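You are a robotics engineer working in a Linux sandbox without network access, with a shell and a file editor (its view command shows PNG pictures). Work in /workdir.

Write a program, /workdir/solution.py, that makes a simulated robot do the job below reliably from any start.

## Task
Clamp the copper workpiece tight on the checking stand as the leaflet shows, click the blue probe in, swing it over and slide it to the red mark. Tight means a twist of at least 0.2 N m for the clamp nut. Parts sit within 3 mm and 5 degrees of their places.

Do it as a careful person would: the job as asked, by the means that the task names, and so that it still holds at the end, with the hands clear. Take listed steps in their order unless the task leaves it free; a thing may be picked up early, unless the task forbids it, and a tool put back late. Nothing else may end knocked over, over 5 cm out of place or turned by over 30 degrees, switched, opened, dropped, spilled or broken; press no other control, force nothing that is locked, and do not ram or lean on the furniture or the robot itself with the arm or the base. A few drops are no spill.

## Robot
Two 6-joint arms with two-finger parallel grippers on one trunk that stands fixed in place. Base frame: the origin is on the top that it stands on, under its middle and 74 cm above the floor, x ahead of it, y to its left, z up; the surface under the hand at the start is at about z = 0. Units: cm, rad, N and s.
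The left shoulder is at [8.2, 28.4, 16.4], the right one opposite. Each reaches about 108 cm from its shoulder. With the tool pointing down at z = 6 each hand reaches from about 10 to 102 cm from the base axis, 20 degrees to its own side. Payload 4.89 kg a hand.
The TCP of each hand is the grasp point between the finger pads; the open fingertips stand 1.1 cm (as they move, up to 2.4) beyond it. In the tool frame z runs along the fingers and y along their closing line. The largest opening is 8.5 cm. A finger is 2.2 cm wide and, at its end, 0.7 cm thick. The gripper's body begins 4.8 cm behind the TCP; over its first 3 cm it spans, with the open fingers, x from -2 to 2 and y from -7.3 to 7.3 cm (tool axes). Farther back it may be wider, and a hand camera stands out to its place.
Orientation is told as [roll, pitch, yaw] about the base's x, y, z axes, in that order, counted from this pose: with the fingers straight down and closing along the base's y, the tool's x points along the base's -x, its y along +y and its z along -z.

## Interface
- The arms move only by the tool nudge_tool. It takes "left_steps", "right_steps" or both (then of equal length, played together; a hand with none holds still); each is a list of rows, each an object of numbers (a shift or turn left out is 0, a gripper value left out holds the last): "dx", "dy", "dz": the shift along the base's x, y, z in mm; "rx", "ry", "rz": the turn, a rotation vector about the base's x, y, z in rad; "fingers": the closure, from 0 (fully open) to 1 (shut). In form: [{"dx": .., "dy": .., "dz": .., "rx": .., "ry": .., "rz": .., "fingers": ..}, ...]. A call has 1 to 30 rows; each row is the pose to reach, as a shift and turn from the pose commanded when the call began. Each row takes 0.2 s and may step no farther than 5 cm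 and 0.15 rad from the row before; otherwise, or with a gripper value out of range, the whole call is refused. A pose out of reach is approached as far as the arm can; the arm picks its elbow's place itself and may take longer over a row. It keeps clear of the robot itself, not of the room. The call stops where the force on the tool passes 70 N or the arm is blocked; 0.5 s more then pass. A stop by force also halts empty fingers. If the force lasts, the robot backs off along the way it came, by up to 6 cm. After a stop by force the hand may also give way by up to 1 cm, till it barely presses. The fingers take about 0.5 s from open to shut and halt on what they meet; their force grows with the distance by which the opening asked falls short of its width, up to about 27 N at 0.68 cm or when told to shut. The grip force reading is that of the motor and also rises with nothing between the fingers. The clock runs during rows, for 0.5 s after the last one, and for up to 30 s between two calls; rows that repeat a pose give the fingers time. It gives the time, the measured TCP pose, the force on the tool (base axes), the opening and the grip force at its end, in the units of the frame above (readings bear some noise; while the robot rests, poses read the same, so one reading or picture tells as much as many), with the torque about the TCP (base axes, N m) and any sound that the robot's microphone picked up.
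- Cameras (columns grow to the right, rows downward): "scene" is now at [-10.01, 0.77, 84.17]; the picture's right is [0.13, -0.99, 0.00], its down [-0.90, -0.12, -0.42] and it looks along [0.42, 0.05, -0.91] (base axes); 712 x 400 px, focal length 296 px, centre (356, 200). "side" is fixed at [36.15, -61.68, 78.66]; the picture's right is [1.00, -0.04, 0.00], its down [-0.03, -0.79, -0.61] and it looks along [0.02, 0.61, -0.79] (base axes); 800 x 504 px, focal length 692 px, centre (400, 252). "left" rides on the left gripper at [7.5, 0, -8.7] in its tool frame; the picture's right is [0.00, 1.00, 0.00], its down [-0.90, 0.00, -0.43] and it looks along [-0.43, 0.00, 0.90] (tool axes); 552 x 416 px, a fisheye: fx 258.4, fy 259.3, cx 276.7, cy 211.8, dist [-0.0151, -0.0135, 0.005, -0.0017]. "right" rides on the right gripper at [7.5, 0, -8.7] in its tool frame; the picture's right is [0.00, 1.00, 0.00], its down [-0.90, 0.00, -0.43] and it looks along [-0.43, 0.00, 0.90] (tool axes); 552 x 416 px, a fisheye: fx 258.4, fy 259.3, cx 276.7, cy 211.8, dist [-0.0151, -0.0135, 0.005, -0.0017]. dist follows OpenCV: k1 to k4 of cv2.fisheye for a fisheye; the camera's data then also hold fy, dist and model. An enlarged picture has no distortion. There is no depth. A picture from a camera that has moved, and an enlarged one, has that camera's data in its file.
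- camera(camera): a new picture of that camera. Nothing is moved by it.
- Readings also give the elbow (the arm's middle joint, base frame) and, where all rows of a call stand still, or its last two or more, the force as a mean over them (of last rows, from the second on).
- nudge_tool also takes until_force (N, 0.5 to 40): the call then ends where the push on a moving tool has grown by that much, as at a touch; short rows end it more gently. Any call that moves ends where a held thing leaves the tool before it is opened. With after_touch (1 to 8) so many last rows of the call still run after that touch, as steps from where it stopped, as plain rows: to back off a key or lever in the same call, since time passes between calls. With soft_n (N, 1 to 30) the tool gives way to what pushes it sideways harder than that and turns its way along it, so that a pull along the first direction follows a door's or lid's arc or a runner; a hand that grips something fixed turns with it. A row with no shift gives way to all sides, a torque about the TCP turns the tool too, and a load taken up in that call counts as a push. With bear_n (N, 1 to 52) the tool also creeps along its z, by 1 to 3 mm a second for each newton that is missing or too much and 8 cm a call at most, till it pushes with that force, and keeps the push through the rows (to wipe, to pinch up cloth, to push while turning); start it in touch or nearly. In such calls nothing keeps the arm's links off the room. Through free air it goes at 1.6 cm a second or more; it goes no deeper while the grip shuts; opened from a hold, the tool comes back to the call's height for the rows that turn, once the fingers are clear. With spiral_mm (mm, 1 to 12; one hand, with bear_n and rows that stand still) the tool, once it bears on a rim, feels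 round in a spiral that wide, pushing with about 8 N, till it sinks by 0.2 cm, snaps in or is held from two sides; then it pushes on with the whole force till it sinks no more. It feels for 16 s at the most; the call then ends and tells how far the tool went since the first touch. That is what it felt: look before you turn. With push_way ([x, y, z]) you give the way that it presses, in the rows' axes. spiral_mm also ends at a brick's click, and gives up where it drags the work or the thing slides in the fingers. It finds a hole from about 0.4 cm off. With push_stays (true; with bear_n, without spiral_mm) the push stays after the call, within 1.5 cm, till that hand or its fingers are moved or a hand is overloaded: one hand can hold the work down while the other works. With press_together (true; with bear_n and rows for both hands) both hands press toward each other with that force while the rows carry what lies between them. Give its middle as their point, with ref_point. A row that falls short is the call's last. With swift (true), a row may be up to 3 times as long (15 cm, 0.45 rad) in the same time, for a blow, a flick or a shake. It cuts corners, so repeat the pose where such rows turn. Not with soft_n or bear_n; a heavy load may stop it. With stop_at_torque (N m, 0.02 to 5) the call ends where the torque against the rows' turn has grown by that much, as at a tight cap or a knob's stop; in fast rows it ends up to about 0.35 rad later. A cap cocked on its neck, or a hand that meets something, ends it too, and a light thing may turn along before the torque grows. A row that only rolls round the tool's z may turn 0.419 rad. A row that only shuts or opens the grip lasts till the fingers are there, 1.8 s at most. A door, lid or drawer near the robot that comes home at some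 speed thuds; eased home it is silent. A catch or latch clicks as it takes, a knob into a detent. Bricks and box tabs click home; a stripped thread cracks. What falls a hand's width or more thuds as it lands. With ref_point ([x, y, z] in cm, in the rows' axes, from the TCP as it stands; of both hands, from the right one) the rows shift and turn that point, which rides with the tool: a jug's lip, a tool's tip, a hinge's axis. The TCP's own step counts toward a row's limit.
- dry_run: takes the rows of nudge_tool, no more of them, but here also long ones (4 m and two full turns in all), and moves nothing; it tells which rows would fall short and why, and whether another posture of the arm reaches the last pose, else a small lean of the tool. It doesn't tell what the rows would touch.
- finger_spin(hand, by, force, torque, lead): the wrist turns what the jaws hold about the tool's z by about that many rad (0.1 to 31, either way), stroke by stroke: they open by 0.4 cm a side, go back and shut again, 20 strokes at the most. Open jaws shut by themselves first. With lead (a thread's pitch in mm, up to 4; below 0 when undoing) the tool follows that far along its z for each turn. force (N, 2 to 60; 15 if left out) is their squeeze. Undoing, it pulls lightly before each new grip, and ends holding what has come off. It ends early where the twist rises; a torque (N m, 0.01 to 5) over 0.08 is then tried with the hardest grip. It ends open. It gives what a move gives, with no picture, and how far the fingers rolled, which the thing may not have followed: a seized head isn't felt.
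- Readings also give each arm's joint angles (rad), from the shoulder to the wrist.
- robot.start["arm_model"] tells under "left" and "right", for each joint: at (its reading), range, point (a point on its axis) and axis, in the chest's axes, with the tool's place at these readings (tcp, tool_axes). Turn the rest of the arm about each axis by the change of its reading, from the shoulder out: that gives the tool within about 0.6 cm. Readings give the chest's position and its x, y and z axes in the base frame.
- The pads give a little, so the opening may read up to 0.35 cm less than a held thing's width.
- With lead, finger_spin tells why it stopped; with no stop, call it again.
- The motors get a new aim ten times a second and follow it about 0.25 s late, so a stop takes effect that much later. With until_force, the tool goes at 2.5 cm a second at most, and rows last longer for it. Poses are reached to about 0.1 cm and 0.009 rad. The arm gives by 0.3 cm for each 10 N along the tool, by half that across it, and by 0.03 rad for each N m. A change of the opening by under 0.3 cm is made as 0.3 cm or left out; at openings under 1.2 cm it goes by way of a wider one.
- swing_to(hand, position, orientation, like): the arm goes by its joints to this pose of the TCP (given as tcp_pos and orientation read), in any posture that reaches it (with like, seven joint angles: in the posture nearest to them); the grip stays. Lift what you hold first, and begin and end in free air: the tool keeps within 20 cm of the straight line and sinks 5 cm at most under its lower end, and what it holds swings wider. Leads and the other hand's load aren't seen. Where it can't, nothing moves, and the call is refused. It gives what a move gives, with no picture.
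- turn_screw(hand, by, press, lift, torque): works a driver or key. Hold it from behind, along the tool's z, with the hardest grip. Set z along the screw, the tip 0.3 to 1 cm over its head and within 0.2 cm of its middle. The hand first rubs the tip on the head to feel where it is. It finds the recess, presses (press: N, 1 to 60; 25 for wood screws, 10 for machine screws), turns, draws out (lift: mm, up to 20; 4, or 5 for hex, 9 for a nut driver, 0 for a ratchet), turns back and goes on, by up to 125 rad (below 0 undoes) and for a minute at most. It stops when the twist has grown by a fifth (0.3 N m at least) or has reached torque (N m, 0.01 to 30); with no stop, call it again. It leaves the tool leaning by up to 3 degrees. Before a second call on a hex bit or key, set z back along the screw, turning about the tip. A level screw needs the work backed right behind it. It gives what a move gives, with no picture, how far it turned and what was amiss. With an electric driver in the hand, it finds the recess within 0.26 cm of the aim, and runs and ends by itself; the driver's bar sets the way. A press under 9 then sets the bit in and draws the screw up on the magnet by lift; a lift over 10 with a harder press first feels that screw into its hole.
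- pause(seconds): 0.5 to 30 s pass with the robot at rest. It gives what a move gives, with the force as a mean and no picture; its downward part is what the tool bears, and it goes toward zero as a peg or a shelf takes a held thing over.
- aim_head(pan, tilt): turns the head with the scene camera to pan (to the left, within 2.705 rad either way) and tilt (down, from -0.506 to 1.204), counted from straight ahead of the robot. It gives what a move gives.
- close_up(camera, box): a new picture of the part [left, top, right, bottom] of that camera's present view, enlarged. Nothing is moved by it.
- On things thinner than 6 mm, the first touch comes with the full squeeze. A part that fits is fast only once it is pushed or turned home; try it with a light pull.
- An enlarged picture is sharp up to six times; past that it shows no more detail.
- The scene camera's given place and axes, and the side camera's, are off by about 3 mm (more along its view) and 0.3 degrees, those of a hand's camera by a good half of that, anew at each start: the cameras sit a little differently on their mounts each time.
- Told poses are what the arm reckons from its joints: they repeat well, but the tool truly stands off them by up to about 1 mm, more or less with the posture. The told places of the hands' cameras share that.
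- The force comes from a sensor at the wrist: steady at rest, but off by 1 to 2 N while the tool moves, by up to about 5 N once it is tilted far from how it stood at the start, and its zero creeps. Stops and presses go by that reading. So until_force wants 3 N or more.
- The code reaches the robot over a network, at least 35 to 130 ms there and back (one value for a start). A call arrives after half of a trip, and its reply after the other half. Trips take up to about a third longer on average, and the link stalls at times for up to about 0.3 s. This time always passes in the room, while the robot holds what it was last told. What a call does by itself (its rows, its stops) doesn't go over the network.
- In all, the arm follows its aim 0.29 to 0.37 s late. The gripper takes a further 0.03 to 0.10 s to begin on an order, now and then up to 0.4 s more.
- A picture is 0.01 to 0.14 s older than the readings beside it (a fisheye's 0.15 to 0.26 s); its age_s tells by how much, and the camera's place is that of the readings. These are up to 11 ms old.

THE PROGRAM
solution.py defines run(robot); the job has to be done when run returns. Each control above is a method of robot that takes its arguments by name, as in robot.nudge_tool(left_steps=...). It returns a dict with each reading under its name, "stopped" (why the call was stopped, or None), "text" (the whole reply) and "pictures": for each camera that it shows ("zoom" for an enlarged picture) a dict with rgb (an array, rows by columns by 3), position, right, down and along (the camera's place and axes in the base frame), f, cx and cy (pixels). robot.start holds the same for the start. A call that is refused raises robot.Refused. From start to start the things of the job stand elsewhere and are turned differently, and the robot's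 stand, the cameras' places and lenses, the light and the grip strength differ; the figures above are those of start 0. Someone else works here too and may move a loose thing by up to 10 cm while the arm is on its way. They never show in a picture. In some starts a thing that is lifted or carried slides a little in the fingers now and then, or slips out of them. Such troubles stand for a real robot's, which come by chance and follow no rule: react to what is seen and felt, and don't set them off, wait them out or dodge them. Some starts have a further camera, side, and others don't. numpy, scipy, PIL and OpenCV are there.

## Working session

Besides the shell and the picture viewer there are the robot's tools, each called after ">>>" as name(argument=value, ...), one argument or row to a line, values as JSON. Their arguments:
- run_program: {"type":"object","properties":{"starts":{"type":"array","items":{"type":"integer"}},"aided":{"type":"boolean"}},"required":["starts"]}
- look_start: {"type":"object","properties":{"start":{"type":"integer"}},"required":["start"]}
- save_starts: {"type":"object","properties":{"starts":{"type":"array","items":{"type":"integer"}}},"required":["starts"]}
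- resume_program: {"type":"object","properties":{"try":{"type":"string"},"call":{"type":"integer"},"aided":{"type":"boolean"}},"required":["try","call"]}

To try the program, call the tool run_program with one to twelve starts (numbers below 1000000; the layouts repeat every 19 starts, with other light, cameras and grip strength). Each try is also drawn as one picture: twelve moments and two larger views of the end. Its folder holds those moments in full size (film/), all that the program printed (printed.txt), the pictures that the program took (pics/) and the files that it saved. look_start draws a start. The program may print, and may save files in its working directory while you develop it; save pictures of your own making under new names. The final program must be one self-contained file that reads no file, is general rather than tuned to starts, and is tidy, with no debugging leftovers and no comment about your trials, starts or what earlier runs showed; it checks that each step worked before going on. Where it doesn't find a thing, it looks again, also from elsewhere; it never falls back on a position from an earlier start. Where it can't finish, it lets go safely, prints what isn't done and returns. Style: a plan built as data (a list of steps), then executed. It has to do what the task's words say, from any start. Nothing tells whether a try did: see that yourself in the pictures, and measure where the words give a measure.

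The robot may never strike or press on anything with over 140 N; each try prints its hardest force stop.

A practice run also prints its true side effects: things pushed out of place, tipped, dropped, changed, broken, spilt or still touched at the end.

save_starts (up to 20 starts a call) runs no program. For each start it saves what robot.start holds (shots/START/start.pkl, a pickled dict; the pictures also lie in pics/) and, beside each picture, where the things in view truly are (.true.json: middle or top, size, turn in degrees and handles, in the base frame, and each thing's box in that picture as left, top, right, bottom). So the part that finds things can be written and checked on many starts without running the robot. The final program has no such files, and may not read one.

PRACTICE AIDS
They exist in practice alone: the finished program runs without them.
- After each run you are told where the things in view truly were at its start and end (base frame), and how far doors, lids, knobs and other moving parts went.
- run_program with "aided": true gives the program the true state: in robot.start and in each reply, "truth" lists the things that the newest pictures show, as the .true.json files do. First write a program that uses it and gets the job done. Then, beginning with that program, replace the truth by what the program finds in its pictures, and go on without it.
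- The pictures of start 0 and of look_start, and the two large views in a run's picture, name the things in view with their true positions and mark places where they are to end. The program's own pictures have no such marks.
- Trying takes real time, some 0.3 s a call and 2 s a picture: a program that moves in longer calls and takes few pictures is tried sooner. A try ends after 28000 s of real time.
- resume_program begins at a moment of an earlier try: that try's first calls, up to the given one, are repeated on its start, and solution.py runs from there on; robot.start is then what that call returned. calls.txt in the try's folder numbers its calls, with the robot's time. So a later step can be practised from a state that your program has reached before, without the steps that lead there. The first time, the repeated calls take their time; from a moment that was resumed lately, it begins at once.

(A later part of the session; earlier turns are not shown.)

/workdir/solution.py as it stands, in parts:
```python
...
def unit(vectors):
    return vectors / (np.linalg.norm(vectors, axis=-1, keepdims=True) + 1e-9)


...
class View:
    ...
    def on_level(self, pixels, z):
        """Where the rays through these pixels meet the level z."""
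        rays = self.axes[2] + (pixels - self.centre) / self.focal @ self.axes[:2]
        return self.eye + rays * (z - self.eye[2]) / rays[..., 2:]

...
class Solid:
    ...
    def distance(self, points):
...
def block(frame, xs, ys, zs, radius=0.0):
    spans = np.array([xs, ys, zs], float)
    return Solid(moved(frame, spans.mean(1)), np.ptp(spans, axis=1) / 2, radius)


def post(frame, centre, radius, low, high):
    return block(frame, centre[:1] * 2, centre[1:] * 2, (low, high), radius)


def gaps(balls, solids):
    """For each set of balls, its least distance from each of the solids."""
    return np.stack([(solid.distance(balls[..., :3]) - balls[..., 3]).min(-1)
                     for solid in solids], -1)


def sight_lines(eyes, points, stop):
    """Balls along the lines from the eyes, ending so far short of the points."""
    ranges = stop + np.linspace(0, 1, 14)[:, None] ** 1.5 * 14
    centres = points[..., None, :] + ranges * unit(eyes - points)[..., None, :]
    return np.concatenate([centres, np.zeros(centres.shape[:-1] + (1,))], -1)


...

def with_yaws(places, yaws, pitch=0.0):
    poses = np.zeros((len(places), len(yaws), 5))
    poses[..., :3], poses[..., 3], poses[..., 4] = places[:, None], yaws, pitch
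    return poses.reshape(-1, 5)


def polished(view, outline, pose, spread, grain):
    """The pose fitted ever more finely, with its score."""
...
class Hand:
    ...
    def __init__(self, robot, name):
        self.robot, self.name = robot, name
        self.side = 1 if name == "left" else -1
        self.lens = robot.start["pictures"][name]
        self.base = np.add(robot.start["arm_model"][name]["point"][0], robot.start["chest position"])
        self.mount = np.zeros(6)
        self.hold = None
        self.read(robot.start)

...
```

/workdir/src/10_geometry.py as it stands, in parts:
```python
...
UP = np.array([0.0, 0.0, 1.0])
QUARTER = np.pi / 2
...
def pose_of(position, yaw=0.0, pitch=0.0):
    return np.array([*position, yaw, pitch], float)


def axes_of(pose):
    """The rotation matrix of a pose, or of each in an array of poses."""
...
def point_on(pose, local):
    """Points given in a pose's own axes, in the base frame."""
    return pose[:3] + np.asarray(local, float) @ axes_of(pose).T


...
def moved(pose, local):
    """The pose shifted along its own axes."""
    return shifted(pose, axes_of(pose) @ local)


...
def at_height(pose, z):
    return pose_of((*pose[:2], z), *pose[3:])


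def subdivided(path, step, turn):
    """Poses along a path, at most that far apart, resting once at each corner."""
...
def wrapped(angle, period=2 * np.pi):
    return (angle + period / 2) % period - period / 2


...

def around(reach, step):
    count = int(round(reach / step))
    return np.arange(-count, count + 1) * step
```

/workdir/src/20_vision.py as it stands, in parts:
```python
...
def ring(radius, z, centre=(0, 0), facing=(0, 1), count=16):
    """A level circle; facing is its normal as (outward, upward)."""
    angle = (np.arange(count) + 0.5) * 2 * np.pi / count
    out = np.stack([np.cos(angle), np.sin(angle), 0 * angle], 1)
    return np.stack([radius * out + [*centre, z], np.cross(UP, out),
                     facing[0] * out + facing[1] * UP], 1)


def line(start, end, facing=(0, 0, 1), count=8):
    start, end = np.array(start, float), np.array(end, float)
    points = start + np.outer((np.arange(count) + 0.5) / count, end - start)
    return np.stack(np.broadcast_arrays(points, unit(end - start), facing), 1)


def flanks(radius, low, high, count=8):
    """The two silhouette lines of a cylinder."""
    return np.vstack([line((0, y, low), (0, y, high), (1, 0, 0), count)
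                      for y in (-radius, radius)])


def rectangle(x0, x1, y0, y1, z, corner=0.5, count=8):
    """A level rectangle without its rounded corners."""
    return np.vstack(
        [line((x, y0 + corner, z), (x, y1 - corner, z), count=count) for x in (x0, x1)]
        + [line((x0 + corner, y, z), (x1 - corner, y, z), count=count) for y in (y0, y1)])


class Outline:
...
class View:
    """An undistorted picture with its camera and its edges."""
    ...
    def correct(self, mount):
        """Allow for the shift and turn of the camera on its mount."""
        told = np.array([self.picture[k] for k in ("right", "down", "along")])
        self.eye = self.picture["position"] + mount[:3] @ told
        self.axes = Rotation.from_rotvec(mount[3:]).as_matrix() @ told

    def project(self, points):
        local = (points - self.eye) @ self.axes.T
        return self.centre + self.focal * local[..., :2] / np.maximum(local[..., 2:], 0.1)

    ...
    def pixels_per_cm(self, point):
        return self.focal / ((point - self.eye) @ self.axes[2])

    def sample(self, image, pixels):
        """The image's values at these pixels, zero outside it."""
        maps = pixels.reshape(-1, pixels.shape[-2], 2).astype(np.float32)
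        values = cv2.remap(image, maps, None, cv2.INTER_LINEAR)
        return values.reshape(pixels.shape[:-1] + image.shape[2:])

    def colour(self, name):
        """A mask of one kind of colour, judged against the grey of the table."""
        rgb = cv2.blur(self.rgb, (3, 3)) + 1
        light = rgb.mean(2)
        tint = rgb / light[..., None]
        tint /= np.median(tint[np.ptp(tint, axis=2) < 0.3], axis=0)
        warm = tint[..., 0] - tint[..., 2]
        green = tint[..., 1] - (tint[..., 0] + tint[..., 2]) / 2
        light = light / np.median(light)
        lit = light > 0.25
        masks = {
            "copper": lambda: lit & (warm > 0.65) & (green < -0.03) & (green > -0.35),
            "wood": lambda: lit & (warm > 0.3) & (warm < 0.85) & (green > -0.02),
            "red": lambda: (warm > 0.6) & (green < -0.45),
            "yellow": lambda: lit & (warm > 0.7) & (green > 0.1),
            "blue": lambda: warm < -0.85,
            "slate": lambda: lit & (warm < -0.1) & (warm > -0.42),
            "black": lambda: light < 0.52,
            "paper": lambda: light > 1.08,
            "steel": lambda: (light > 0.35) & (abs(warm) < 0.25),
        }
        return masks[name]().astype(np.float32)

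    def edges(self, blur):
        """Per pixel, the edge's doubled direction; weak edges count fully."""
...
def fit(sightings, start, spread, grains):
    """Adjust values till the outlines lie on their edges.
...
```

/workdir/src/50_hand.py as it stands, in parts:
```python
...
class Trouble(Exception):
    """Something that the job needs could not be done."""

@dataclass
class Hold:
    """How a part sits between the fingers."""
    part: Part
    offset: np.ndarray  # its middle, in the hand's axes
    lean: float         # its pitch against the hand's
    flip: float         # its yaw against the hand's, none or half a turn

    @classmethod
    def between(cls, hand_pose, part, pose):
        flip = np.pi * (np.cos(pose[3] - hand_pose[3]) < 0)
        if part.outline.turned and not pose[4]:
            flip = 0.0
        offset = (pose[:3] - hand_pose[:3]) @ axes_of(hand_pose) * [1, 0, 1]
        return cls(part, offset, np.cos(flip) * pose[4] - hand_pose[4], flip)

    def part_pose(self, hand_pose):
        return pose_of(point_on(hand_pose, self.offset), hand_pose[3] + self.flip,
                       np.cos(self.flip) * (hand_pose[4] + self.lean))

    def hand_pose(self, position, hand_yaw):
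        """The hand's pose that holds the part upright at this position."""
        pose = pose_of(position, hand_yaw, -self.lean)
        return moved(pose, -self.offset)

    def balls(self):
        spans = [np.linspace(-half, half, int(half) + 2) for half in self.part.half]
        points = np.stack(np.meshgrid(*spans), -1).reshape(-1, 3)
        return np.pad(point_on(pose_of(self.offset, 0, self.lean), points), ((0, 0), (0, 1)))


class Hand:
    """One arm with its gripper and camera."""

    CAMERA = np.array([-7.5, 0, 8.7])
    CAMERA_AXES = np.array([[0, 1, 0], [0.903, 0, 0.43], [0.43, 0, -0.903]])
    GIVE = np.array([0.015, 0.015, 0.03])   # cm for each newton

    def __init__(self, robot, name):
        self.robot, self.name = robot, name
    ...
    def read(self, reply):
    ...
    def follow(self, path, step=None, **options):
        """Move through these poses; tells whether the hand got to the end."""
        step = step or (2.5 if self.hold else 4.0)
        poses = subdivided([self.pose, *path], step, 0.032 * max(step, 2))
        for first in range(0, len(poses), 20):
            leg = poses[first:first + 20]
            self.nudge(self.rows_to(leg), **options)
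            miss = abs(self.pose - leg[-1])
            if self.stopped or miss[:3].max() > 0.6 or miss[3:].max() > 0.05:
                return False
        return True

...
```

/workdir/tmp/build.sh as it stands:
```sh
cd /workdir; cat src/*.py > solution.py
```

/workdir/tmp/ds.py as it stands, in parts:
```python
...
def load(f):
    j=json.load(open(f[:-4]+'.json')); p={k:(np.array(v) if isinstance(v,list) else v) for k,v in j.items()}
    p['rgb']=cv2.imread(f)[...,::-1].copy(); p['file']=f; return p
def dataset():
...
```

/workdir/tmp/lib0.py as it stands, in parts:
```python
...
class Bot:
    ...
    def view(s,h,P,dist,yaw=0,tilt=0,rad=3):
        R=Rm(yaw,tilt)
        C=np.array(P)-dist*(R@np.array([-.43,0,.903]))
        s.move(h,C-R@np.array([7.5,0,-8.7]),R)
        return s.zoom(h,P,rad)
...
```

View /workdir/tmp/m.png

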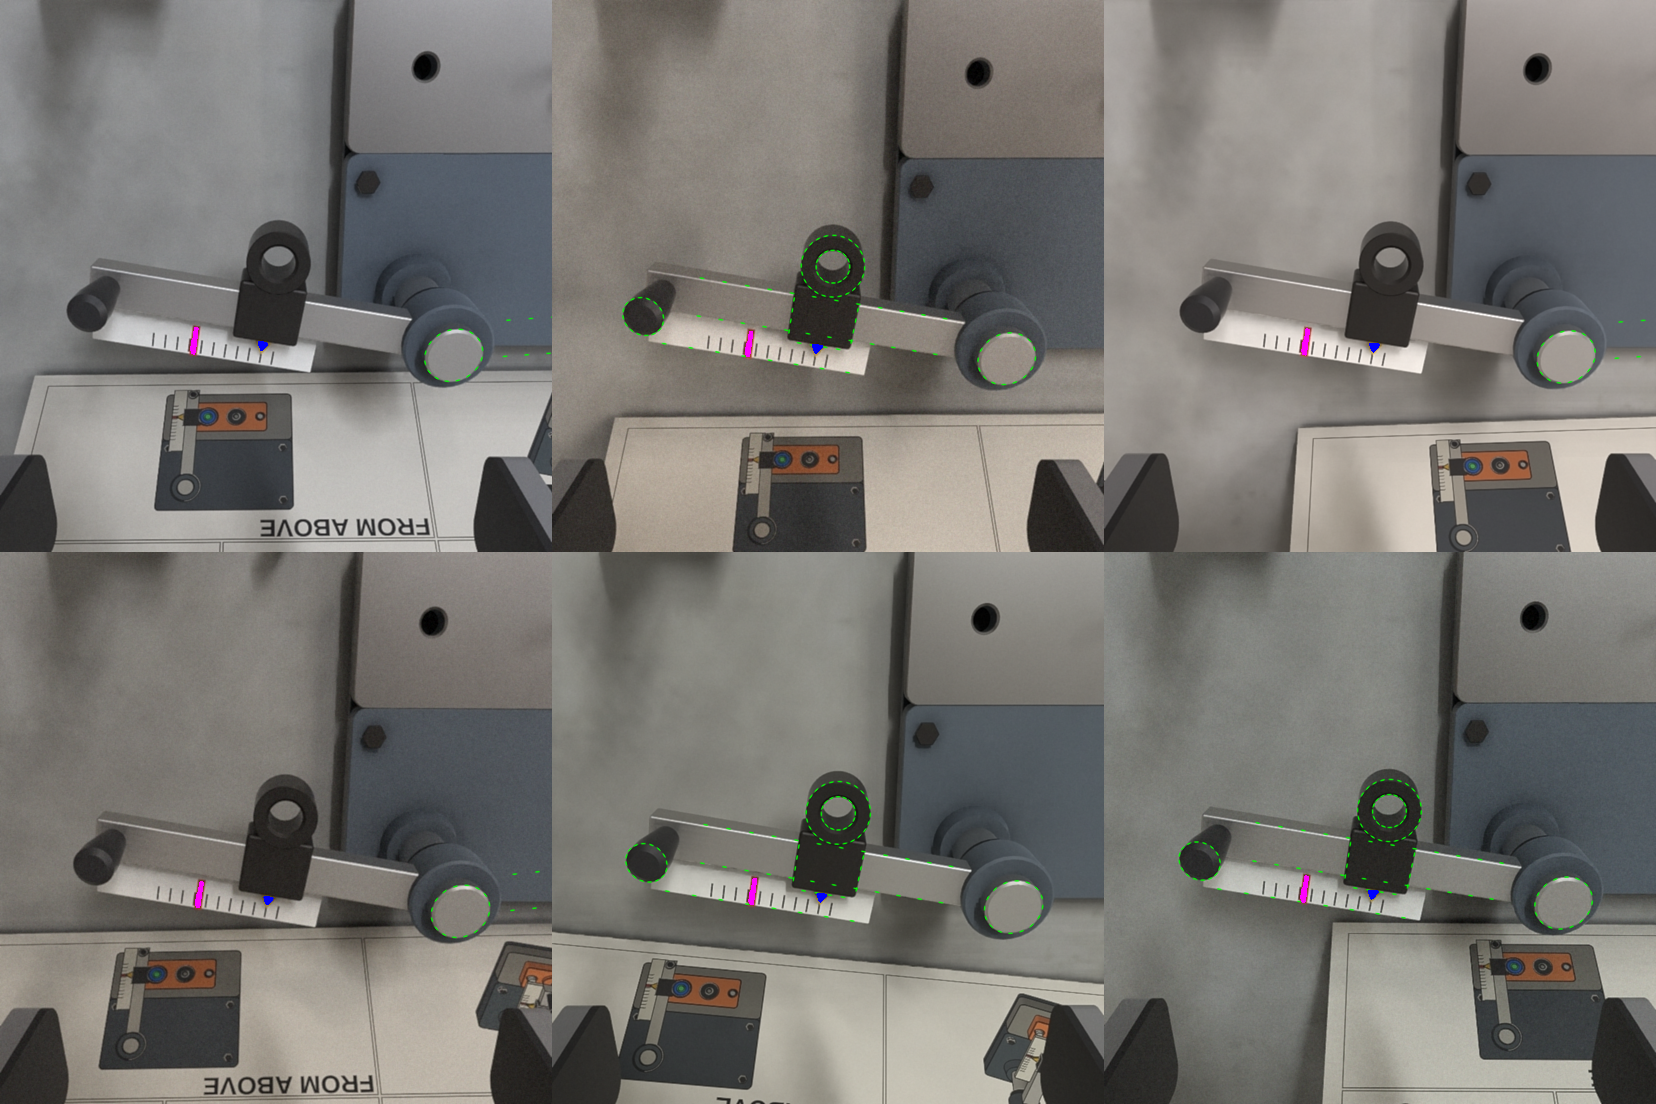

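```bash
cd /workdir && python3 - <<'EOF'
p='src/20_vision.py'
s=open(p).read()
s=s.replace('''        maps = pixels.reshape(-1, pixels.shape[-2], 2).astype(np.float32)
        values = cv2.remap(image, maps, None, cv2.INTER_LINEAR)
        return values.reshape(pixels.shape[:-1] + image.shape[2:])
''','''        flat = pixels.reshape(-1, 2).astype(np.float32)
        maps = np.pad(flat, ((0, 256 - len(flat) % 256), (0, 0))).reshape(-1, 256, 2)
        values = cv2.remap(image, maps, None, cv2.INTER_LINEAR).reshape((-1,) + image.shape[2:])
        return values[:len(flat)].reshape(pixels.shape[:-1] + image.shape[2:])
''')
s=s.replace('''            "paper": lambda: light > 1.08,
''','')
open(p,'w').write(s)

p='src/50_hand.py'
s=open(p).read()
a=s.index('@dataclass\nclass Hold'); b=s.index('class Hand:')
s=s[:a]+'''@dataclass
class Hold:
    """A part between the fingers, with its pose in the hand's axes.

    The flat pads leave that pose no yaw but none or half a turn.
    """
    part: Part
    local: np.ndarray

    @classmethod
    def between(cls, hand_pose, part, pose):
        flip = np.pi * (part.has_heading(pose) and np.cos(pose[3] - hand_pose[3]) < 0)
        offset = (pose[:3] - hand_pose[:3]) @ axes_of(hand_pose) * [1, 0, 1]
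        return cls(part, pose_of(offset, flip, pose[4] - np.cos(flip) * hand_pose[4]))

    def hand_poses(self, seat):
        """The poses of the hand that hold the part upright in that seat."""
        flip, lean = self.local[3:]
        yaws = seat[3] - flip + self.part.turns_alike()
        poses = with_yaws(seat[None, :3], yaws, -np.cos(flip) * lean)
        return moved(poses, -self.local[:3])

    def balls(self):
        spans = [np.linspace(-half, half, int(half) + 2) for half in self.part.half]
        points = np.stack(np.meshgrid(*spans), -1).reshape(-1, 3)
        return np.pad(point_on(self.local, points), ((0, 0), (0, 1)))


def carried(hand_pose, local):
    """The pose of a held part in the base frame, or of each in an array of them."""
    angles = local[..., 3:] + hand_pose[3:] * np.cos(local[..., 3:4] * [0, 1])
    return np.concatenate([point_on(hand_pose, local[..., :3]), angles], -1)


'''+s[b:]
s=s.replace('''        step = step or (2.5 if self.hold else 4.0)
        poses = subdivided([self.pose, *path], step, 0.032 * max(step, 2))
        for first''','''        step = step or (2.5 if self.hold else 4.0)
        return self.play(subdivided([self.pose, *path], step, 0.032 * max(step, 2)), **options)

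    def play(self, poses, **options):
        for first''')
open(p,'w').write(s)
EOF
cat > src/30_things.py <<'EOF'
# -------------------------------------------------------------- the things
# Shapes in cm, each in its own axes. Loose parts have their middle at zero.

SIDE, BEVEL = (1, 0), (1, 1)


@dataclass(eq=False)
class Part:
    name: str
    outline: Outline
    colour: str
    half: tuple     # half its length, width and height
    rests: tuple    # (height of its middle, pitch) in which it can rest
    tips: float     # the fingertips' level on it, from its middle
    match: float    # the least score of its outline that is believed
    grain: float = 0.08

    def has_heading(self, pose):
        return not self.outline.turned or pose[4] > 0.5

    def turns_alike(self):
        """The turns about the vertical that leave the upright part as it is."""
        return around(4.0, 0.2) if self.outline.turned else around(2 * np.pi, 2 * np.pi)

    def solids(self, pose):
        length, width, height = self.half
        if self.outline.turned:
            return [post(pose, (0, 0), width, -height, height)]
        return [block(pose, (-length, length), (-width, width), (-height, 0.4)),
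                post(pose, BOSS, 1.4, 0, height)]


BOSS = (2.2, 0)
PIN = Part("pin", Outline(
    ring(0.38, 1.5, facing=BEVEL), ring(0.5, 1.33, facing=BEVEL), flanks(0.5, -1.3, 1.3),
    ring(0.5, -1.35, facing=SIDE, count=24), turned=True),
    "steel", (0.5, 0.5, 1.5), ((1.5, 0), (0.5, QUARTER)), tips=0.35, match=0.38)
WORKPIECE = Part("workpiece", Outline(
    rectangle(-5.68, 5.68, -2.19, 2.19, 0.4), ring(0.63, 0.4, (4.8, 0)),
    ring(0.63, 0.4, (-4.8, 0)), ring(0.56, 0.4, (-1.6, 0)),
    ring(1.39, 0.8, BOSS), ring(0.5, 0.8, BOSS)),
    "copper", (5.7, 2.2, 0.8), ((0.8, 0),), tips=-0.5, match=0.42, grain=0.16)
WASHER = Part("washer", Outline(
    ring(1.28, 0.15, count=32), ring(0.46, 0.15), ring(1.3, -0.15, facing=SIDE), turned=True),
    "steel", (1.3, 1.3, 0.2), ((2.1, 0), (0.2, 0)), tips=-0.22, match=0.6)
NUT = Part("nut", Outline(
    ring(1.29, 0.75, count=24), ring(0.46, 0.75), flanks(1.29, -0.3, 0.7, 3),
    ring(1.29, -0.31, facing=SIDE, count=24), turned=True),
    "black", (1.3, 1.3, 0.75), ((0.75, 0), (1.3, QUARTER)), tips=-0.45, match=0.45)
PROBE = Part("probe", Outline(
    ring(0.63, 5.6), ring(1.15, 5.0, facing=BEVEL, count=24), flanks(1.15, -0.8, 4.5),
    ring(1.15, -0.9, facing=SIDE, count=24), turned=True),
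    "blue", (1.15, 1.15, 6.0), ((6.6, 0), (1.15, QUARTER)), tips=2.9, match=0.55)

# The stand's zero is on the table, under the middle of its blue plate.
PLATE_TOP = 2.0
HOLES = ((-8.25, -5.3), (-8.25, 4.3))
STUD = (-8.25, 1.1)
PIVOT = (1.77, -4.92)
BOLTS = ((-3.48, -7.51), (-3.48, 7.23), (3.58, 7.23))
STAND = Outline(
    rectangle(-11.7, -4.77, -8.5, 8.46, PLATE_TOP, 0.8, 10),
    rectangle(-4.77, 4.75, -8.5, 8.46, PLATE_TOP, 0.8, 10)[10:],
    *(ring(0.54, 1.92, hole) for hole in HOLES),
    *(ring(0.57, 2.22, bolt, count=12) for bolt in BOLTS),
    ring(1.1, 9.7, PIVOT), ring(0.34, 4.3, STUD, count=12))


def stand_solids(pose):
    return [block(pose, (-11.2, 4.25), (-8, 8), (0, PLATE_TOP), 0.5),
            post(pose, PIVOT, 2.0, 0, 9.7), post(pose, STUD, 0.45, 0, 4.3)]


# The swing arm's zero is under the pivot; swung home it has the stand's yaw.
# The slide's zero is the arm's, shifted outward by its travel.
KNOB = (-13.5, 0)
KNOB_TOP = 11.2
SOCKET = (-7.2, 2.2)
SOCKET_TOP = 8.8
SCALE_TOP = 8.0
SWING_ARM = Outline(
    ring(1.1, 9.7), ring(0.7, KNOB_TOP, KNOB), line((-5.2, -2.44, SCALE_TOP), (-14, -2.44, SCALE_TOP)),
    *(line((-2, y, 8.45), (-12.5, y, 8.45), count=12) for y in (-0.79, 0.79)))
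SLIDE = Outline(ring(0.63, SOCKET_TOP, SOCKET), ring(1.19, SOCKET_TOP, SOCKET, count=24),
                rectangle(-8.45, -5.95, -1.1, 1.1, SOCKET_TOP, 0.2, 4)[:12])


def swing_solids(arm, slide):
    return [block(arm, (-14.3, 0), (-2.5, 0.8), (7, 8.45)), post(arm, KNOB, 0.7, 8, KNOB_TOP),
            block(slide, (-8.45, -5.95), (-1.2, 1.2), (6.8, SOCKET_TOP)),
            post(slide, SOCKET, 1.2, 6.8, SOCKET_TOP)]


# The leaflet's zero is the middle of its foot; it leans back from there.
LEAFLET_LEAN = 0.495
LEAFLET = Outline(
    line((0, -21, 0), (0, 21, 0), count=40),
    *(line((0, y, 0), (8.6, y, 15.9), count=16) for y in (-21, 21)))


def leaflet_solids(pose):
    """The leaflet with its prop, and the wall behind it."""
    face = pose_of(pose[:3], pose[3], LEAFLET_LEAN)
    return [block(face, (-0.5, 15), (-21.3, 21.3), (-3, 30.5)),
            block(pose_of(pose[:3]), (19, 90), (-150, 150), (0, 150))]


EOF
cat > src/40_search.py <<'EOF'
# ------------------------------------------------------------------ search

AREA = np.array([[3.0, -38.0], [68.0, 44.0]])   # the table's part that is searched


def level_grid(area, z, step):
    xs, ys = (np.arange(low, high, step) for low, high in area.T)
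    return np.stack(np.broadcast_arrays(xs[:, None], ys[None], z), -1)


def area_round(point, reach):
    return point[:2] + np.array([[-reach], [reach]])


def seeds(view, colour, area, z, step, radius):
    """Places at the level z around which the picture mostly has that colour."""
    places = level_grid(area, z, step)
    share = view.sample(view.colour(colour), view.project(places))
    share = cv2.blur(share, (max(1, int(2 * radius / step)),) * 2)
    return places[share > 0.6]


def near_edges(view, places, reach, grain):
    """Those of the places that have a clear edge within reach."""
    scale = view.pixels_per_cm(places.mean(0))
    clear = (np.linalg.norm(view.edges(grain * scale), axis=2) > 0.55).astype(np.float32)
    near = cv2.dilate(clear, np.ones((int(2 * reach * scale) + 2,) * 2))
    return places[view.sample(near, view.project(places)) > 0]


def best_apart(poses, scores, apart, count):
    """The best (score, pose) pairs, none nearer to a better one than that."""
    found = []
    while len(poses) and len(found) < count:
        best = scores.argmax()
        found.append((scores[best], poses[best]))
        keep = np.linalg.norm(poses[:, :2] - poses[best, :2], axis=1) > apart
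        poses, scores = poses[keep], scores[keep]
    return found


def best_of(found):
    return max(found, key=lambda pair: pair[0], default=(0.0, None))


def polished(view, outline, pose, spread, grain):
    """The pose fitted ever more finely, with its score."""
    pose = fit(lambda p: [(view, outline, p)], pose, spread, (grain, 0.7 * grain, 0.5 * grain))
    return view.score(outline, pose, 0.5 * grain)[0], pose


def find_fixture(view, outline, places, yaws, grain):
    """The best (score, pose) of a big thing standing on the table."""
    poses = with_yaws(places.reshape(-1, 3) * [1, 1, 0], yaws)
    rough = best_apart(poses, view.score(outline, poses, grain), 1.0, 5) if len(poses) else []
    return best_of(polished(view, outline, pose, [1, 1, 0, 0.1, 0], grain) for _, pose in rough)


def find_part(view, part, z, pitch, area, solids):
    """Likely (score, pose) pairs of a part with its middle at the level z.

    Places in one of the solids, or hidden by one, are passed over.
    """
    step = 1.5 * part.grain
    places = seeds(view, part.colour, area, z, step, 0.8 * part.half[1])
    if len(places):
        places = near_edges(view, places, part.half[1], part.grain)
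    for solid in solids:
        places = places[solid.distance(places) > 0.7 * min(part.half)]
    if not len(places):
        return []
    headed = part.has_heading(pose_of(places[0], 0, pitch))
    yaws = around(np.pi, 1.3 * step / max(part.half)) if headed else [0.0]
    poses = with_yaws(places, yaws, pitch)
    found = []
    for _, pose in best_apart(poses, view.score(part.outline, poses, part.grain), 1.5, 5):
        top = pose[:3] + UP * (part.half[1] if pitch else part.half[2])
        if gaps(sight_lines(view.eye, top, 0.2), solids).min() > -0.3:
            pose = fit(lambda p: [(view, part.outline, p)], pose,
                       [0.1, 0.1, 0, 0.05 * headed, 0], (part.grain,) * 2)
            found.append((view.score(part.outline, pose, part.grain)[0], pose))
    return found


def find_wood(view):
    """The level rectangles, as (pose, half sizes), that wooden blocks stand on."""
    step, wood = 0.2, view.colour("wood")
    seen = [view.sample(wood, view.project(level_grid(AREA, z, step))) > 0.5 for z in (0, 1)]
    blobs = cv2.findContours((seen[0] & seen[1]).astype(np.uint8), cv2.RETR_EXTERNAL,
                             cv2.CHAIN_APPROX_SIMPLE)[0]
    boxes = [cv2.minAreaRect(blob[..., ::-1].copy()) for blob in blobs]
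    return [(pose_of((*(AREA[0] + step * np.array(middle)), 0), np.radians(angle)),
             step * (np.array(size) + 1) / 2)
            for middle, size, angle in boxes if min(size) * step > 2.2]


EOF
python3 - <<'EOF'
p='/workdir/src/10_geometry.py'
s=open(p).read()
s=s.replace('''def around(reach, step):''','''def with_yaws(places, yaws, pitch=0.0):
    poses = np.zeros((len(places), len(yaws), 5))
    poses[..., :3], poses[..., 3], poses[..., 4] = places[:, None], yaws, pitch
    return poses.reshape(-1, 5)


def around(reach, step):''')
open(p,'w').write(s)
EOF
cat > src/45_bench.py <<'EOF'
# --------------------------------------------------------------- the bench

TABLE = block(pose_of((0, 0, 0)), (-30, 150), (-150, 150), (-5, 0))
UNSEEN = [block(pose_of((0, 0, 0)), (20, 150), ys, (0, 10)) for ys in ((-150, -41), (50, 150))]


class Bench:
    """What is known of the things on the table."""

    def __init__(self):
        self.stand = self.leaflet = None
        self.swing = self.travel = 0.0
        self.wood, self.holder = [], []
        self.fitted = []    # (part, pose) of what has been put in place
        self.loose = {}     # for each part still needed, its likely (score, pose) pairs
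        self.wanted = [WASHER, PROBE, WORKPIECE, NUT, PIN, PIN]
        self.doubted = []   # (part, pose) where a closer look showed nothing

    def arm_frame(self, swing=None):
        pivot = moved(self.stand, (*PIVOT, 0))
        return pose_of(pivot[:3], pivot[3] + (self.swing if swing is None else swing))

    def slide_frame(self):
        return moved(self.arm_frame(), (-self.travel, 0, 0))

    def fixtures(self):
        return [TABLE, *UNSEEN, *stand_solids(self.stand), *leaflet_solids(self.leaflet),
                *swing_solids(self.arm_frame(), self.slide_frame())]

    def solids(self, but=None):
        """Everything that a hand has to keep clear of, but the part at that pose."""
        parts = self.fitted + [(part, pose) for part, found in self.loose.items()
                               for _, pose in found[:self.wanted.count(part)]]
        kept = [solid for part, pose in parts for solid in part.solids(pose)
                if but is None or np.linalg.norm(pose[:3] - but[:3]) > 0.95]
        return self.fixtures() + self.wood + self.holder + kept

    def find_fixtures(self, view):
        plate = seeds(view, "slate", AREA, PLATE_TOP, 0.6, 3.5)
        score, stand = find_fixture(view, STAND, plate, around(np.pi, 0.07), 0.35)
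        if score < 0.5:
            raise Trouble("the checking stand is not to be seen")
        behind = level_grid(stand[:2] + np.array([[-2, -25], [26, 25]]), 0, 0.7)
        score, leaflet = find_fixture(view, LEAFLET, behind, around(0.35, 0.035), 0.5)
        if score < 0.6:
            raise Trouble("the leaflet is not to be seen")
        self.stand, self.leaflet = pose_of(stand[:3], wrapped(stand[3])), leaflet

    def find_swing_arm(self, view):
        """Read the arm's angle and the slide's travel; tells how well they match."""
        angles, travels = np.arange(-0.1, 1.6, 0.01), np.arange(-0.3, 4.6, 0.1)
        frames = np.array([self.arm_frame(angle) for angle in angles])
        frame = frames[view.score(SWING_ARM, frames, 0.15).argmax()]
        slides = np.array([moved(frame, (-travel, 0, 0)) for travel in travels])
        travel = travels[view.score(SLIDE, slides, 0.1).argmax()]

        def sightings(values):
            return [(view, SWING_ARM, values[:5]), (view, SLIDE, moved(values[:5], (-values[5], 0, 0)))]

        values = fit(sightings, [*frame, travel], [0.1, 0.1, 0, 0.03, 0, 0.2], (0.15, 0.08, 0.05))
        return view.score(SWING_ARM, values[:5], 0.08)[0], values[:5], values[5]

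    def rank(self, part, found):
        """Keep the believable ones of these places of a part, the best first."""
        def doubt(pose):
            return 0.3 * sum(other is part and np.linalg.norm(pose[:2] - where[:2]) < 1.0
                             for other, where in self.doubted)

        scores = np.array([score - doubt(pose) for score, pose in found])
        ranked = best_apart(np.array([pose for _, pose in found]), scores, 1.5, 5)
        self.loose[part] = [(score, pose) for score, pose in ranked if score > part.match]

    def search(self, part, views, rests, area=AREA):
        solids = self.fixtures()[1:] + self.wood * (part not in (WASHER, PROBE))
        solids += [solid for other, pose in self.fitted for solid in other.solids(pose)]
        if part is not WORKPIECE:
            solids += [solid for _, pose in self.loose.get(WORKPIECE, [])[:1]
                       for solid in WORKPIECE.solids(pose)]
        return [pair for view in views for z, pitch in rests
                for pair in find_part(view, part, z, pitch, area, solids)]

    def find_loose(self, overview, tiles):
        """Look for everything that is not in place yet."""
        self.loose = {}
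        for part in dict.fromkeys(self.wanted):
            if part is NUT or part is PIN:
                self.note_wood(overview)
            views = [overview] if part is WORKPIECE else tiles
            for count in range(1, len(part.rests) + 1):
                self.rank(part, self.loose.get(part, []) + self.search(part, views, part.rests[count - 1:count]))
                if sum(score > 1.3 * part.match for score, _ in self.loose[part]) >= self.wanted.count(part):
                    break
        self.note_wood(overview)

    def note_wood(self, overview):
        """The washer's block is low, the probe's holder is high."""
        def stands_on(part, solid):
            return any(pose[2] > 1.5 and solid.distance(pose[:3] * [1, 1, 0]) < 0.5
                       for _, pose in self.loose.get(part, [])[:1])

        self.wood = []
        for pose, (length, width) in find_wood(overview):
            solid = block(pose, (-length, length), (-width, width), (0, 2.0))
            if stands_on(WASHER, solid):
                solid = block(pose, (-length, length), (-width, width), (0, 1.2))
            if stands_on(PROBE, solid):
                self.holder = [post(at_height(self.loose[PROBE][0][1], 0), (0, 0), 3.2, 0, 4.6)]
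            self.wood.append(solid)

    def forget(self, part, pose):
        self.loose[part] = [(score, other) for score, other in self.loose.get(part, [])
                            if np.linalg.norm(other[:2] - pose[:2]) > 1.5]


EOF
cat > tmp/t_bench.py <<'EOF'
import sys; sys.path[:0]=['/workdir','/workdir/tmp']
from solution import *; from ds import *
import time,pickle
np.set_printoptions(suppress=True,linewidth=200,precision=2)
names={PIN:'locating pin',WORKPIECE:'copper test workpiece',WASHER:'clamp washer',NUT:'clamp nut',PROBE:'gauging probe'}
M=pickle.load(open('tmp/mounts.pkl','rb')); B={}
for s in dataset():
    t0=time.time(); b=Bench(); o=View(s['over']); b.find_fixtures(o)
    st=moved(M[s['n'],'right'][:5],(8.25,.5,0))
    def sight(m): o.correct(m); return [(o,STAND,st)]
    m=fit(sight,np.zeros(6),[.3,.3,.5,.005,.005,.005],(.35,.2,.15)); o.correct(m)
    b.find_fixtures(o); e=b.stand-st; b.stand=st
    sc,fr,tr=b.find_swing_arm(o); b.swing=fr[3]-st[3]
    b.find_loose(o,[View(p,m) for p in s['tiles']]); B[s['n']]=b
    out='%d %.0fs sw %.2f %.0f %.1f wood %d'%(s['n'],time.time()-t0,sc,np.degrees(b.swing),tr,len(b.wood))
    for part,C in b.loose.items():
        T=[np.array(t['centre']) for t in s['truth'] if t['name']==names[part]]
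        def d(p): return min(np.linalg.norm(p[:2]-t[:2]) for t in T)
        out+=' | %s '%part.name[:3]+' '.join('%.2f%s%s'%(sc,'L'*int(p[4]>0),'*%.1f'%d(p) if d(p)<1.2 else '') for sc,p in C)
    print(out)
    if s['n']==19: print([(w.pose,w.half) for w in b.wood])
EOF
sh tmp/build.sh; python3 tmp/t_bench.py
```

```text
Still running in the background as job /tmp/bash_jobs.1000/b19bc5f995ac (pid 3365).
```

```bash
cat /tmp/bash_jobs.1000/b19bc5f995ac/stdout /tmp/bash_jobs.1000/b19bc5f995ac/stderr; top -bn1 | head -12
```

```text
top - 08:39:02 up  2:26,  0 users,  load average: 1.07, 0.96, 0.66
Tasks: 83 total, 2 running, 81 sleep, 0 d-sleep, 0 stopped, 0 zombie
%Cpu(s): 50.0 us,  2.4 sy,  0.0 ni, 47.6 id,  0.0 wa,  0.0 hi,  0.0 si,  0.0 st 
MiB Mem :   3984.7 total,   3347.6 free,    653.5 used,    204.9 buff/cache     
MiB Swap:      0.0 total,      0.0 free,      0.0 used.   3331.3 avail Mem 

  PID USER      PR  NI    VIRT    RES    SHR S  %CPU  %MEM     TIME+ COMMAND
 3375 agent     20   0  876324 417372  55084 R 103.5  10.2   9:50.81 python3.13
    1 root      10 -10   65652  13136   9888 S   0.0   0.3   0:33.72 process_a+
    2 root      20   0       0      0      0 S   0.0   0.0   0:00.00 kthreadd
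    3 root      20   0       0      0      0 S   0.0   0.0   0:00.00 pool_work+
    4 root       0 -20       0      0      0 I   0.0   0.0   0:00.00 kworker/R+
```

```bash
cd /workdir; kill -- -$(cat /tmp/bash_jobs.1000/b19bc5f995ac/pid); cat > tmp/t_prof.py <<'EOF'
import sys; sys.path[:0]=['/workdir','/workdir/tmp']
import solution as S
from solution import *; from ds import *
import time,pickle
M=pickle.load(open('tmp/mounts.pkl','rb'))
o_=View.score
def sc(self,o,p,g):
    t=time.time(); r=o_(self,o,p,g)
    if len(r)>500: print('  score',len(r),len(o.samples),'%.2f'%(time.time()-t),flush=True)
    return r
View.score=sc
for s in dataset():
    if s['n']!=25: continue
    t0=time.time(); b=Bench(); o=View(s['over']); b.find_fixtures(o); b.swing=1.4; print('fix',time.time()-t0)
    V=[View(p) for p in s['tiles']]; b.note_wood(o)
    for part in (WASHER,PROBE,NUT,PIN):
        for r in part.rests:
            t0=time.time(); F=b.search(part,V,[r]); print(part.name,r,'%.1f'%(time.time()-t0),[(round(float(a),2),p[:2].round(1).tolist()) for a,p in sorted(F,key=lambda x:-x[0])[:4]],flush=True)
EOF
timeout 200 python3 tmp/t_prof.py
```

```text
  score 34671 166 1.59
  score 60480 72 1.08
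fix 3.1296675205230713
  score 59646 64 0.91
  score 62933 64 0.96
  score 54213 64 0.71
  score 78363 64 0.95
  score 21703 64 0.26
  score 63294 64 0.78
washer (2.1, 0) 6.4 [(1.0, [39.5, 5.5]), (0.85, [31.8, 3.1]), (0.67, [39.5, 5.5]), (0.3, [20.7, -11.9])]
  score 60576 64 0.79
  score 64823 64 0.72
  score 49289 64 0.56
  score 78560 64 0.94
  score 18460 64 0.22
  score 59615 64 0.70
washer (0.2, 0) 5.3 [(0.94, [40.6, 5.6]), (0.84, [32.8, 3.2]), (0.66, [40.6, 5.6]), (0.3, [21.4, -12.2])]
probe (6.6, 0) 0.5 [(0.94, [21.8, -28.0]), (0.93, [21.8, -28.0]), (0.42, [22.8, -28.9]), (0.22, [23.5, -29.5])]
  score 113481 80 1.73
  score 109350 80 1.86
probe (1.15, 1.5707963267948966) 4.2 [(0.46, [23.1, -29.1]), (0.46, [23.0, -29.1]), (0.38, [26.0, -31.8]), (0.36, [26.0, -31.8])]
  score 3522 70 0.04
  score 1965 70 0.02
  score 1051 70 0.01
  score 6909 70 0.08
  score 19936 70 0.25
nut (0.75, 0) 1.3 [(1.02, [32.2, 3.1]), (0.97, [32.2, 3.1]), (0.3, [8.1, -1.6]), (0.26, [59.5, 30.5])]
  score 182850 70 2.34
  score 101124 70 1.24
  score 54590 70 0.71
  score 359976 70 4.61
  score 1068745 70 13.59
nut (1.3, 1.5707963267948966) 24.0 [(0.79, [3.1, -3.7]), (0.75, [33.1, 2.7]), (0.69, [33.1, 2.7]), (0.68, [4.6, -3.2])]
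  score 54584 72 0.74
  score 53124 72 0.71
  score 45567 72 0.61
  score 71395 72 0.88
  score 17615 72 0.23
  score 50928 72 0.65
pin (1.5, 0) 5.3 [(0.57, [31.5, 3.1]), (0.52, [41.4, 12.2]), (0.52, [41.4, 12.2]), (0.45, [21.9, -12.5])]
  score 3309738 72 43.95
  score 3303455 72 61.88
```

```bash
cd /workdir; cat > tmp/t_mast.py <<'EOF'
import sys; sys.path[:0]=['/workdir','/workdir/tmp']
from solution import *; from ds import *
import pickle
st=pickle.load(open('shots/0/start.pkl','rb')); A=View(st['pictures']['side']); B=View(st['pictures']['scene'])
def tri(pa,pb):
    M=np.zeros((3,3)); r=np.zeros(3)
    for v,p in((A,pa),(B,pb)):
        d=unit(v.on_level(np.array(p,float),0)-v.eye); P=np.eye(3)-np.outer(d,d); M+=P; r+=P@v.eye
    return np.linalg.solve(M,r).round(1)
print(tri((167,195),(355,260)),tri((163,224),(377,262)))
for p in((85,268),(168,262),(122,286)): print(A.on_level(np.array(p,float),0).round(1))
a=cv2.resize(A.picture['rgb'][150:300,0:200,::-1],None,fx=4,fy=4,interpolation=cv2.INTER_CUBIC); b=cv2.resize(B.picture['rgb'][230:380,290:440,::-1],None,fx=4,fy=4,interpolation=cv2.INTER_CUBIC)
cv2.imwrite('tmp/m.png',np.hstack([a,b]))
names={PIN:'locating pin',WORKPIECE:'copper test workpiece',WASHER:'clamp washer',NUT:'clamp nut',PROBE:'gauging probe'}
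for s in dataset():
    o='%d'%s['n']; V=[View(p) for p in s['tiles']]
    for part in (PIN,WASHER,NUT):
        vals=[]; fr=[]
        for w in V:
            P=level_grid(AREA,1,.2).reshape(-1,3); q=w.project(P); P=P[(q>0).all(1)&(q<[712,400]).all(1)]
            k=w.pixels_per_cm(P.mean(0)); e=cv2.blur(np.linalg.norm(w.edges(.08*k),axis=2),(int(2.6*part.half[1]*k)|1,)*2)
            fr.append((w.sample(e,w.project(P))>.27).mean())
            vals.append([w.sample(e,w.project(np.array([t['centre']])))[0] for t in s['truth'] if t['name']==names[part]])
        o+=' %s %s frac %.2f'%(part.name,np.max(vals,0).round(2),np.mean(fr))
    print(o)
EOF
timeout 200 python3 tmp/t_mast.py
```

```text
[7.2 3.1 9.3] [ 7.5 -2.4  9.6]
[-6.1 -2.   0. ]
[ 5.4 -1.4  0. ]
[-0.3 -5.3  0. ]
19 pin [0.49 0.48] frac 0.40 washer [0.51] frac 0.47 nut [0.44] frac 0.47
25 pin [0.55 0.68] frac 0.44 washer [0.52] frac 0.51 nut [0.46] frac 0.51
20 pin [0.57 0.53] frac 0.40 washer [0.51] frac 0.46 nut [0.42] frac 0.46
21 pin [0.58 0.51] frac 0.43 washer [0.54] frac 0.47 nut [0.48] frac 0.47
23 pin [0.6  0.58] frac 0.43 washer [0.53] frac 0.47 nut [0.51] frac 0.47
26 pin [0.59 0.52] frac 0.44 washer [0.52] frac 0.48 nut [0.42] frac 0.48
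27 pin [0.42 0.46] frac 0.41 washer [0.52] frac 0.47 nut [0.5] frac 0.47
28 pin [0.42 0.6 ] frac 0.43 washer [0.54] frac 0.47 nut [0.45] frac 0.47
29 pin [0.49 0.53] frac 0.40 washer [0.53] frac 0.45 nut [0.48] frac 0.45
30 pin [0.52 0.55] frac 0.43 washer [0.55] frac 0.47 nut [0.45] frac 0.47
32 pin [0.54 0.57] frac 0.45 washer [0.47] frac 0.51 nut [0.49] frac 0.51
34 pin [0.55 0.55] frac 0.42 washer [0.52] frac 0.49 nut [0.49] frac 0.49
35 pin [0.59 0.57] frac 0.42 washer [0.56] frac 0.46 nut [0.5] frac 0.46
37 pin [0.5  0.52] frac 0.43 washer [0.54] frac 0.51 nut [0.5] frac 0.51
```

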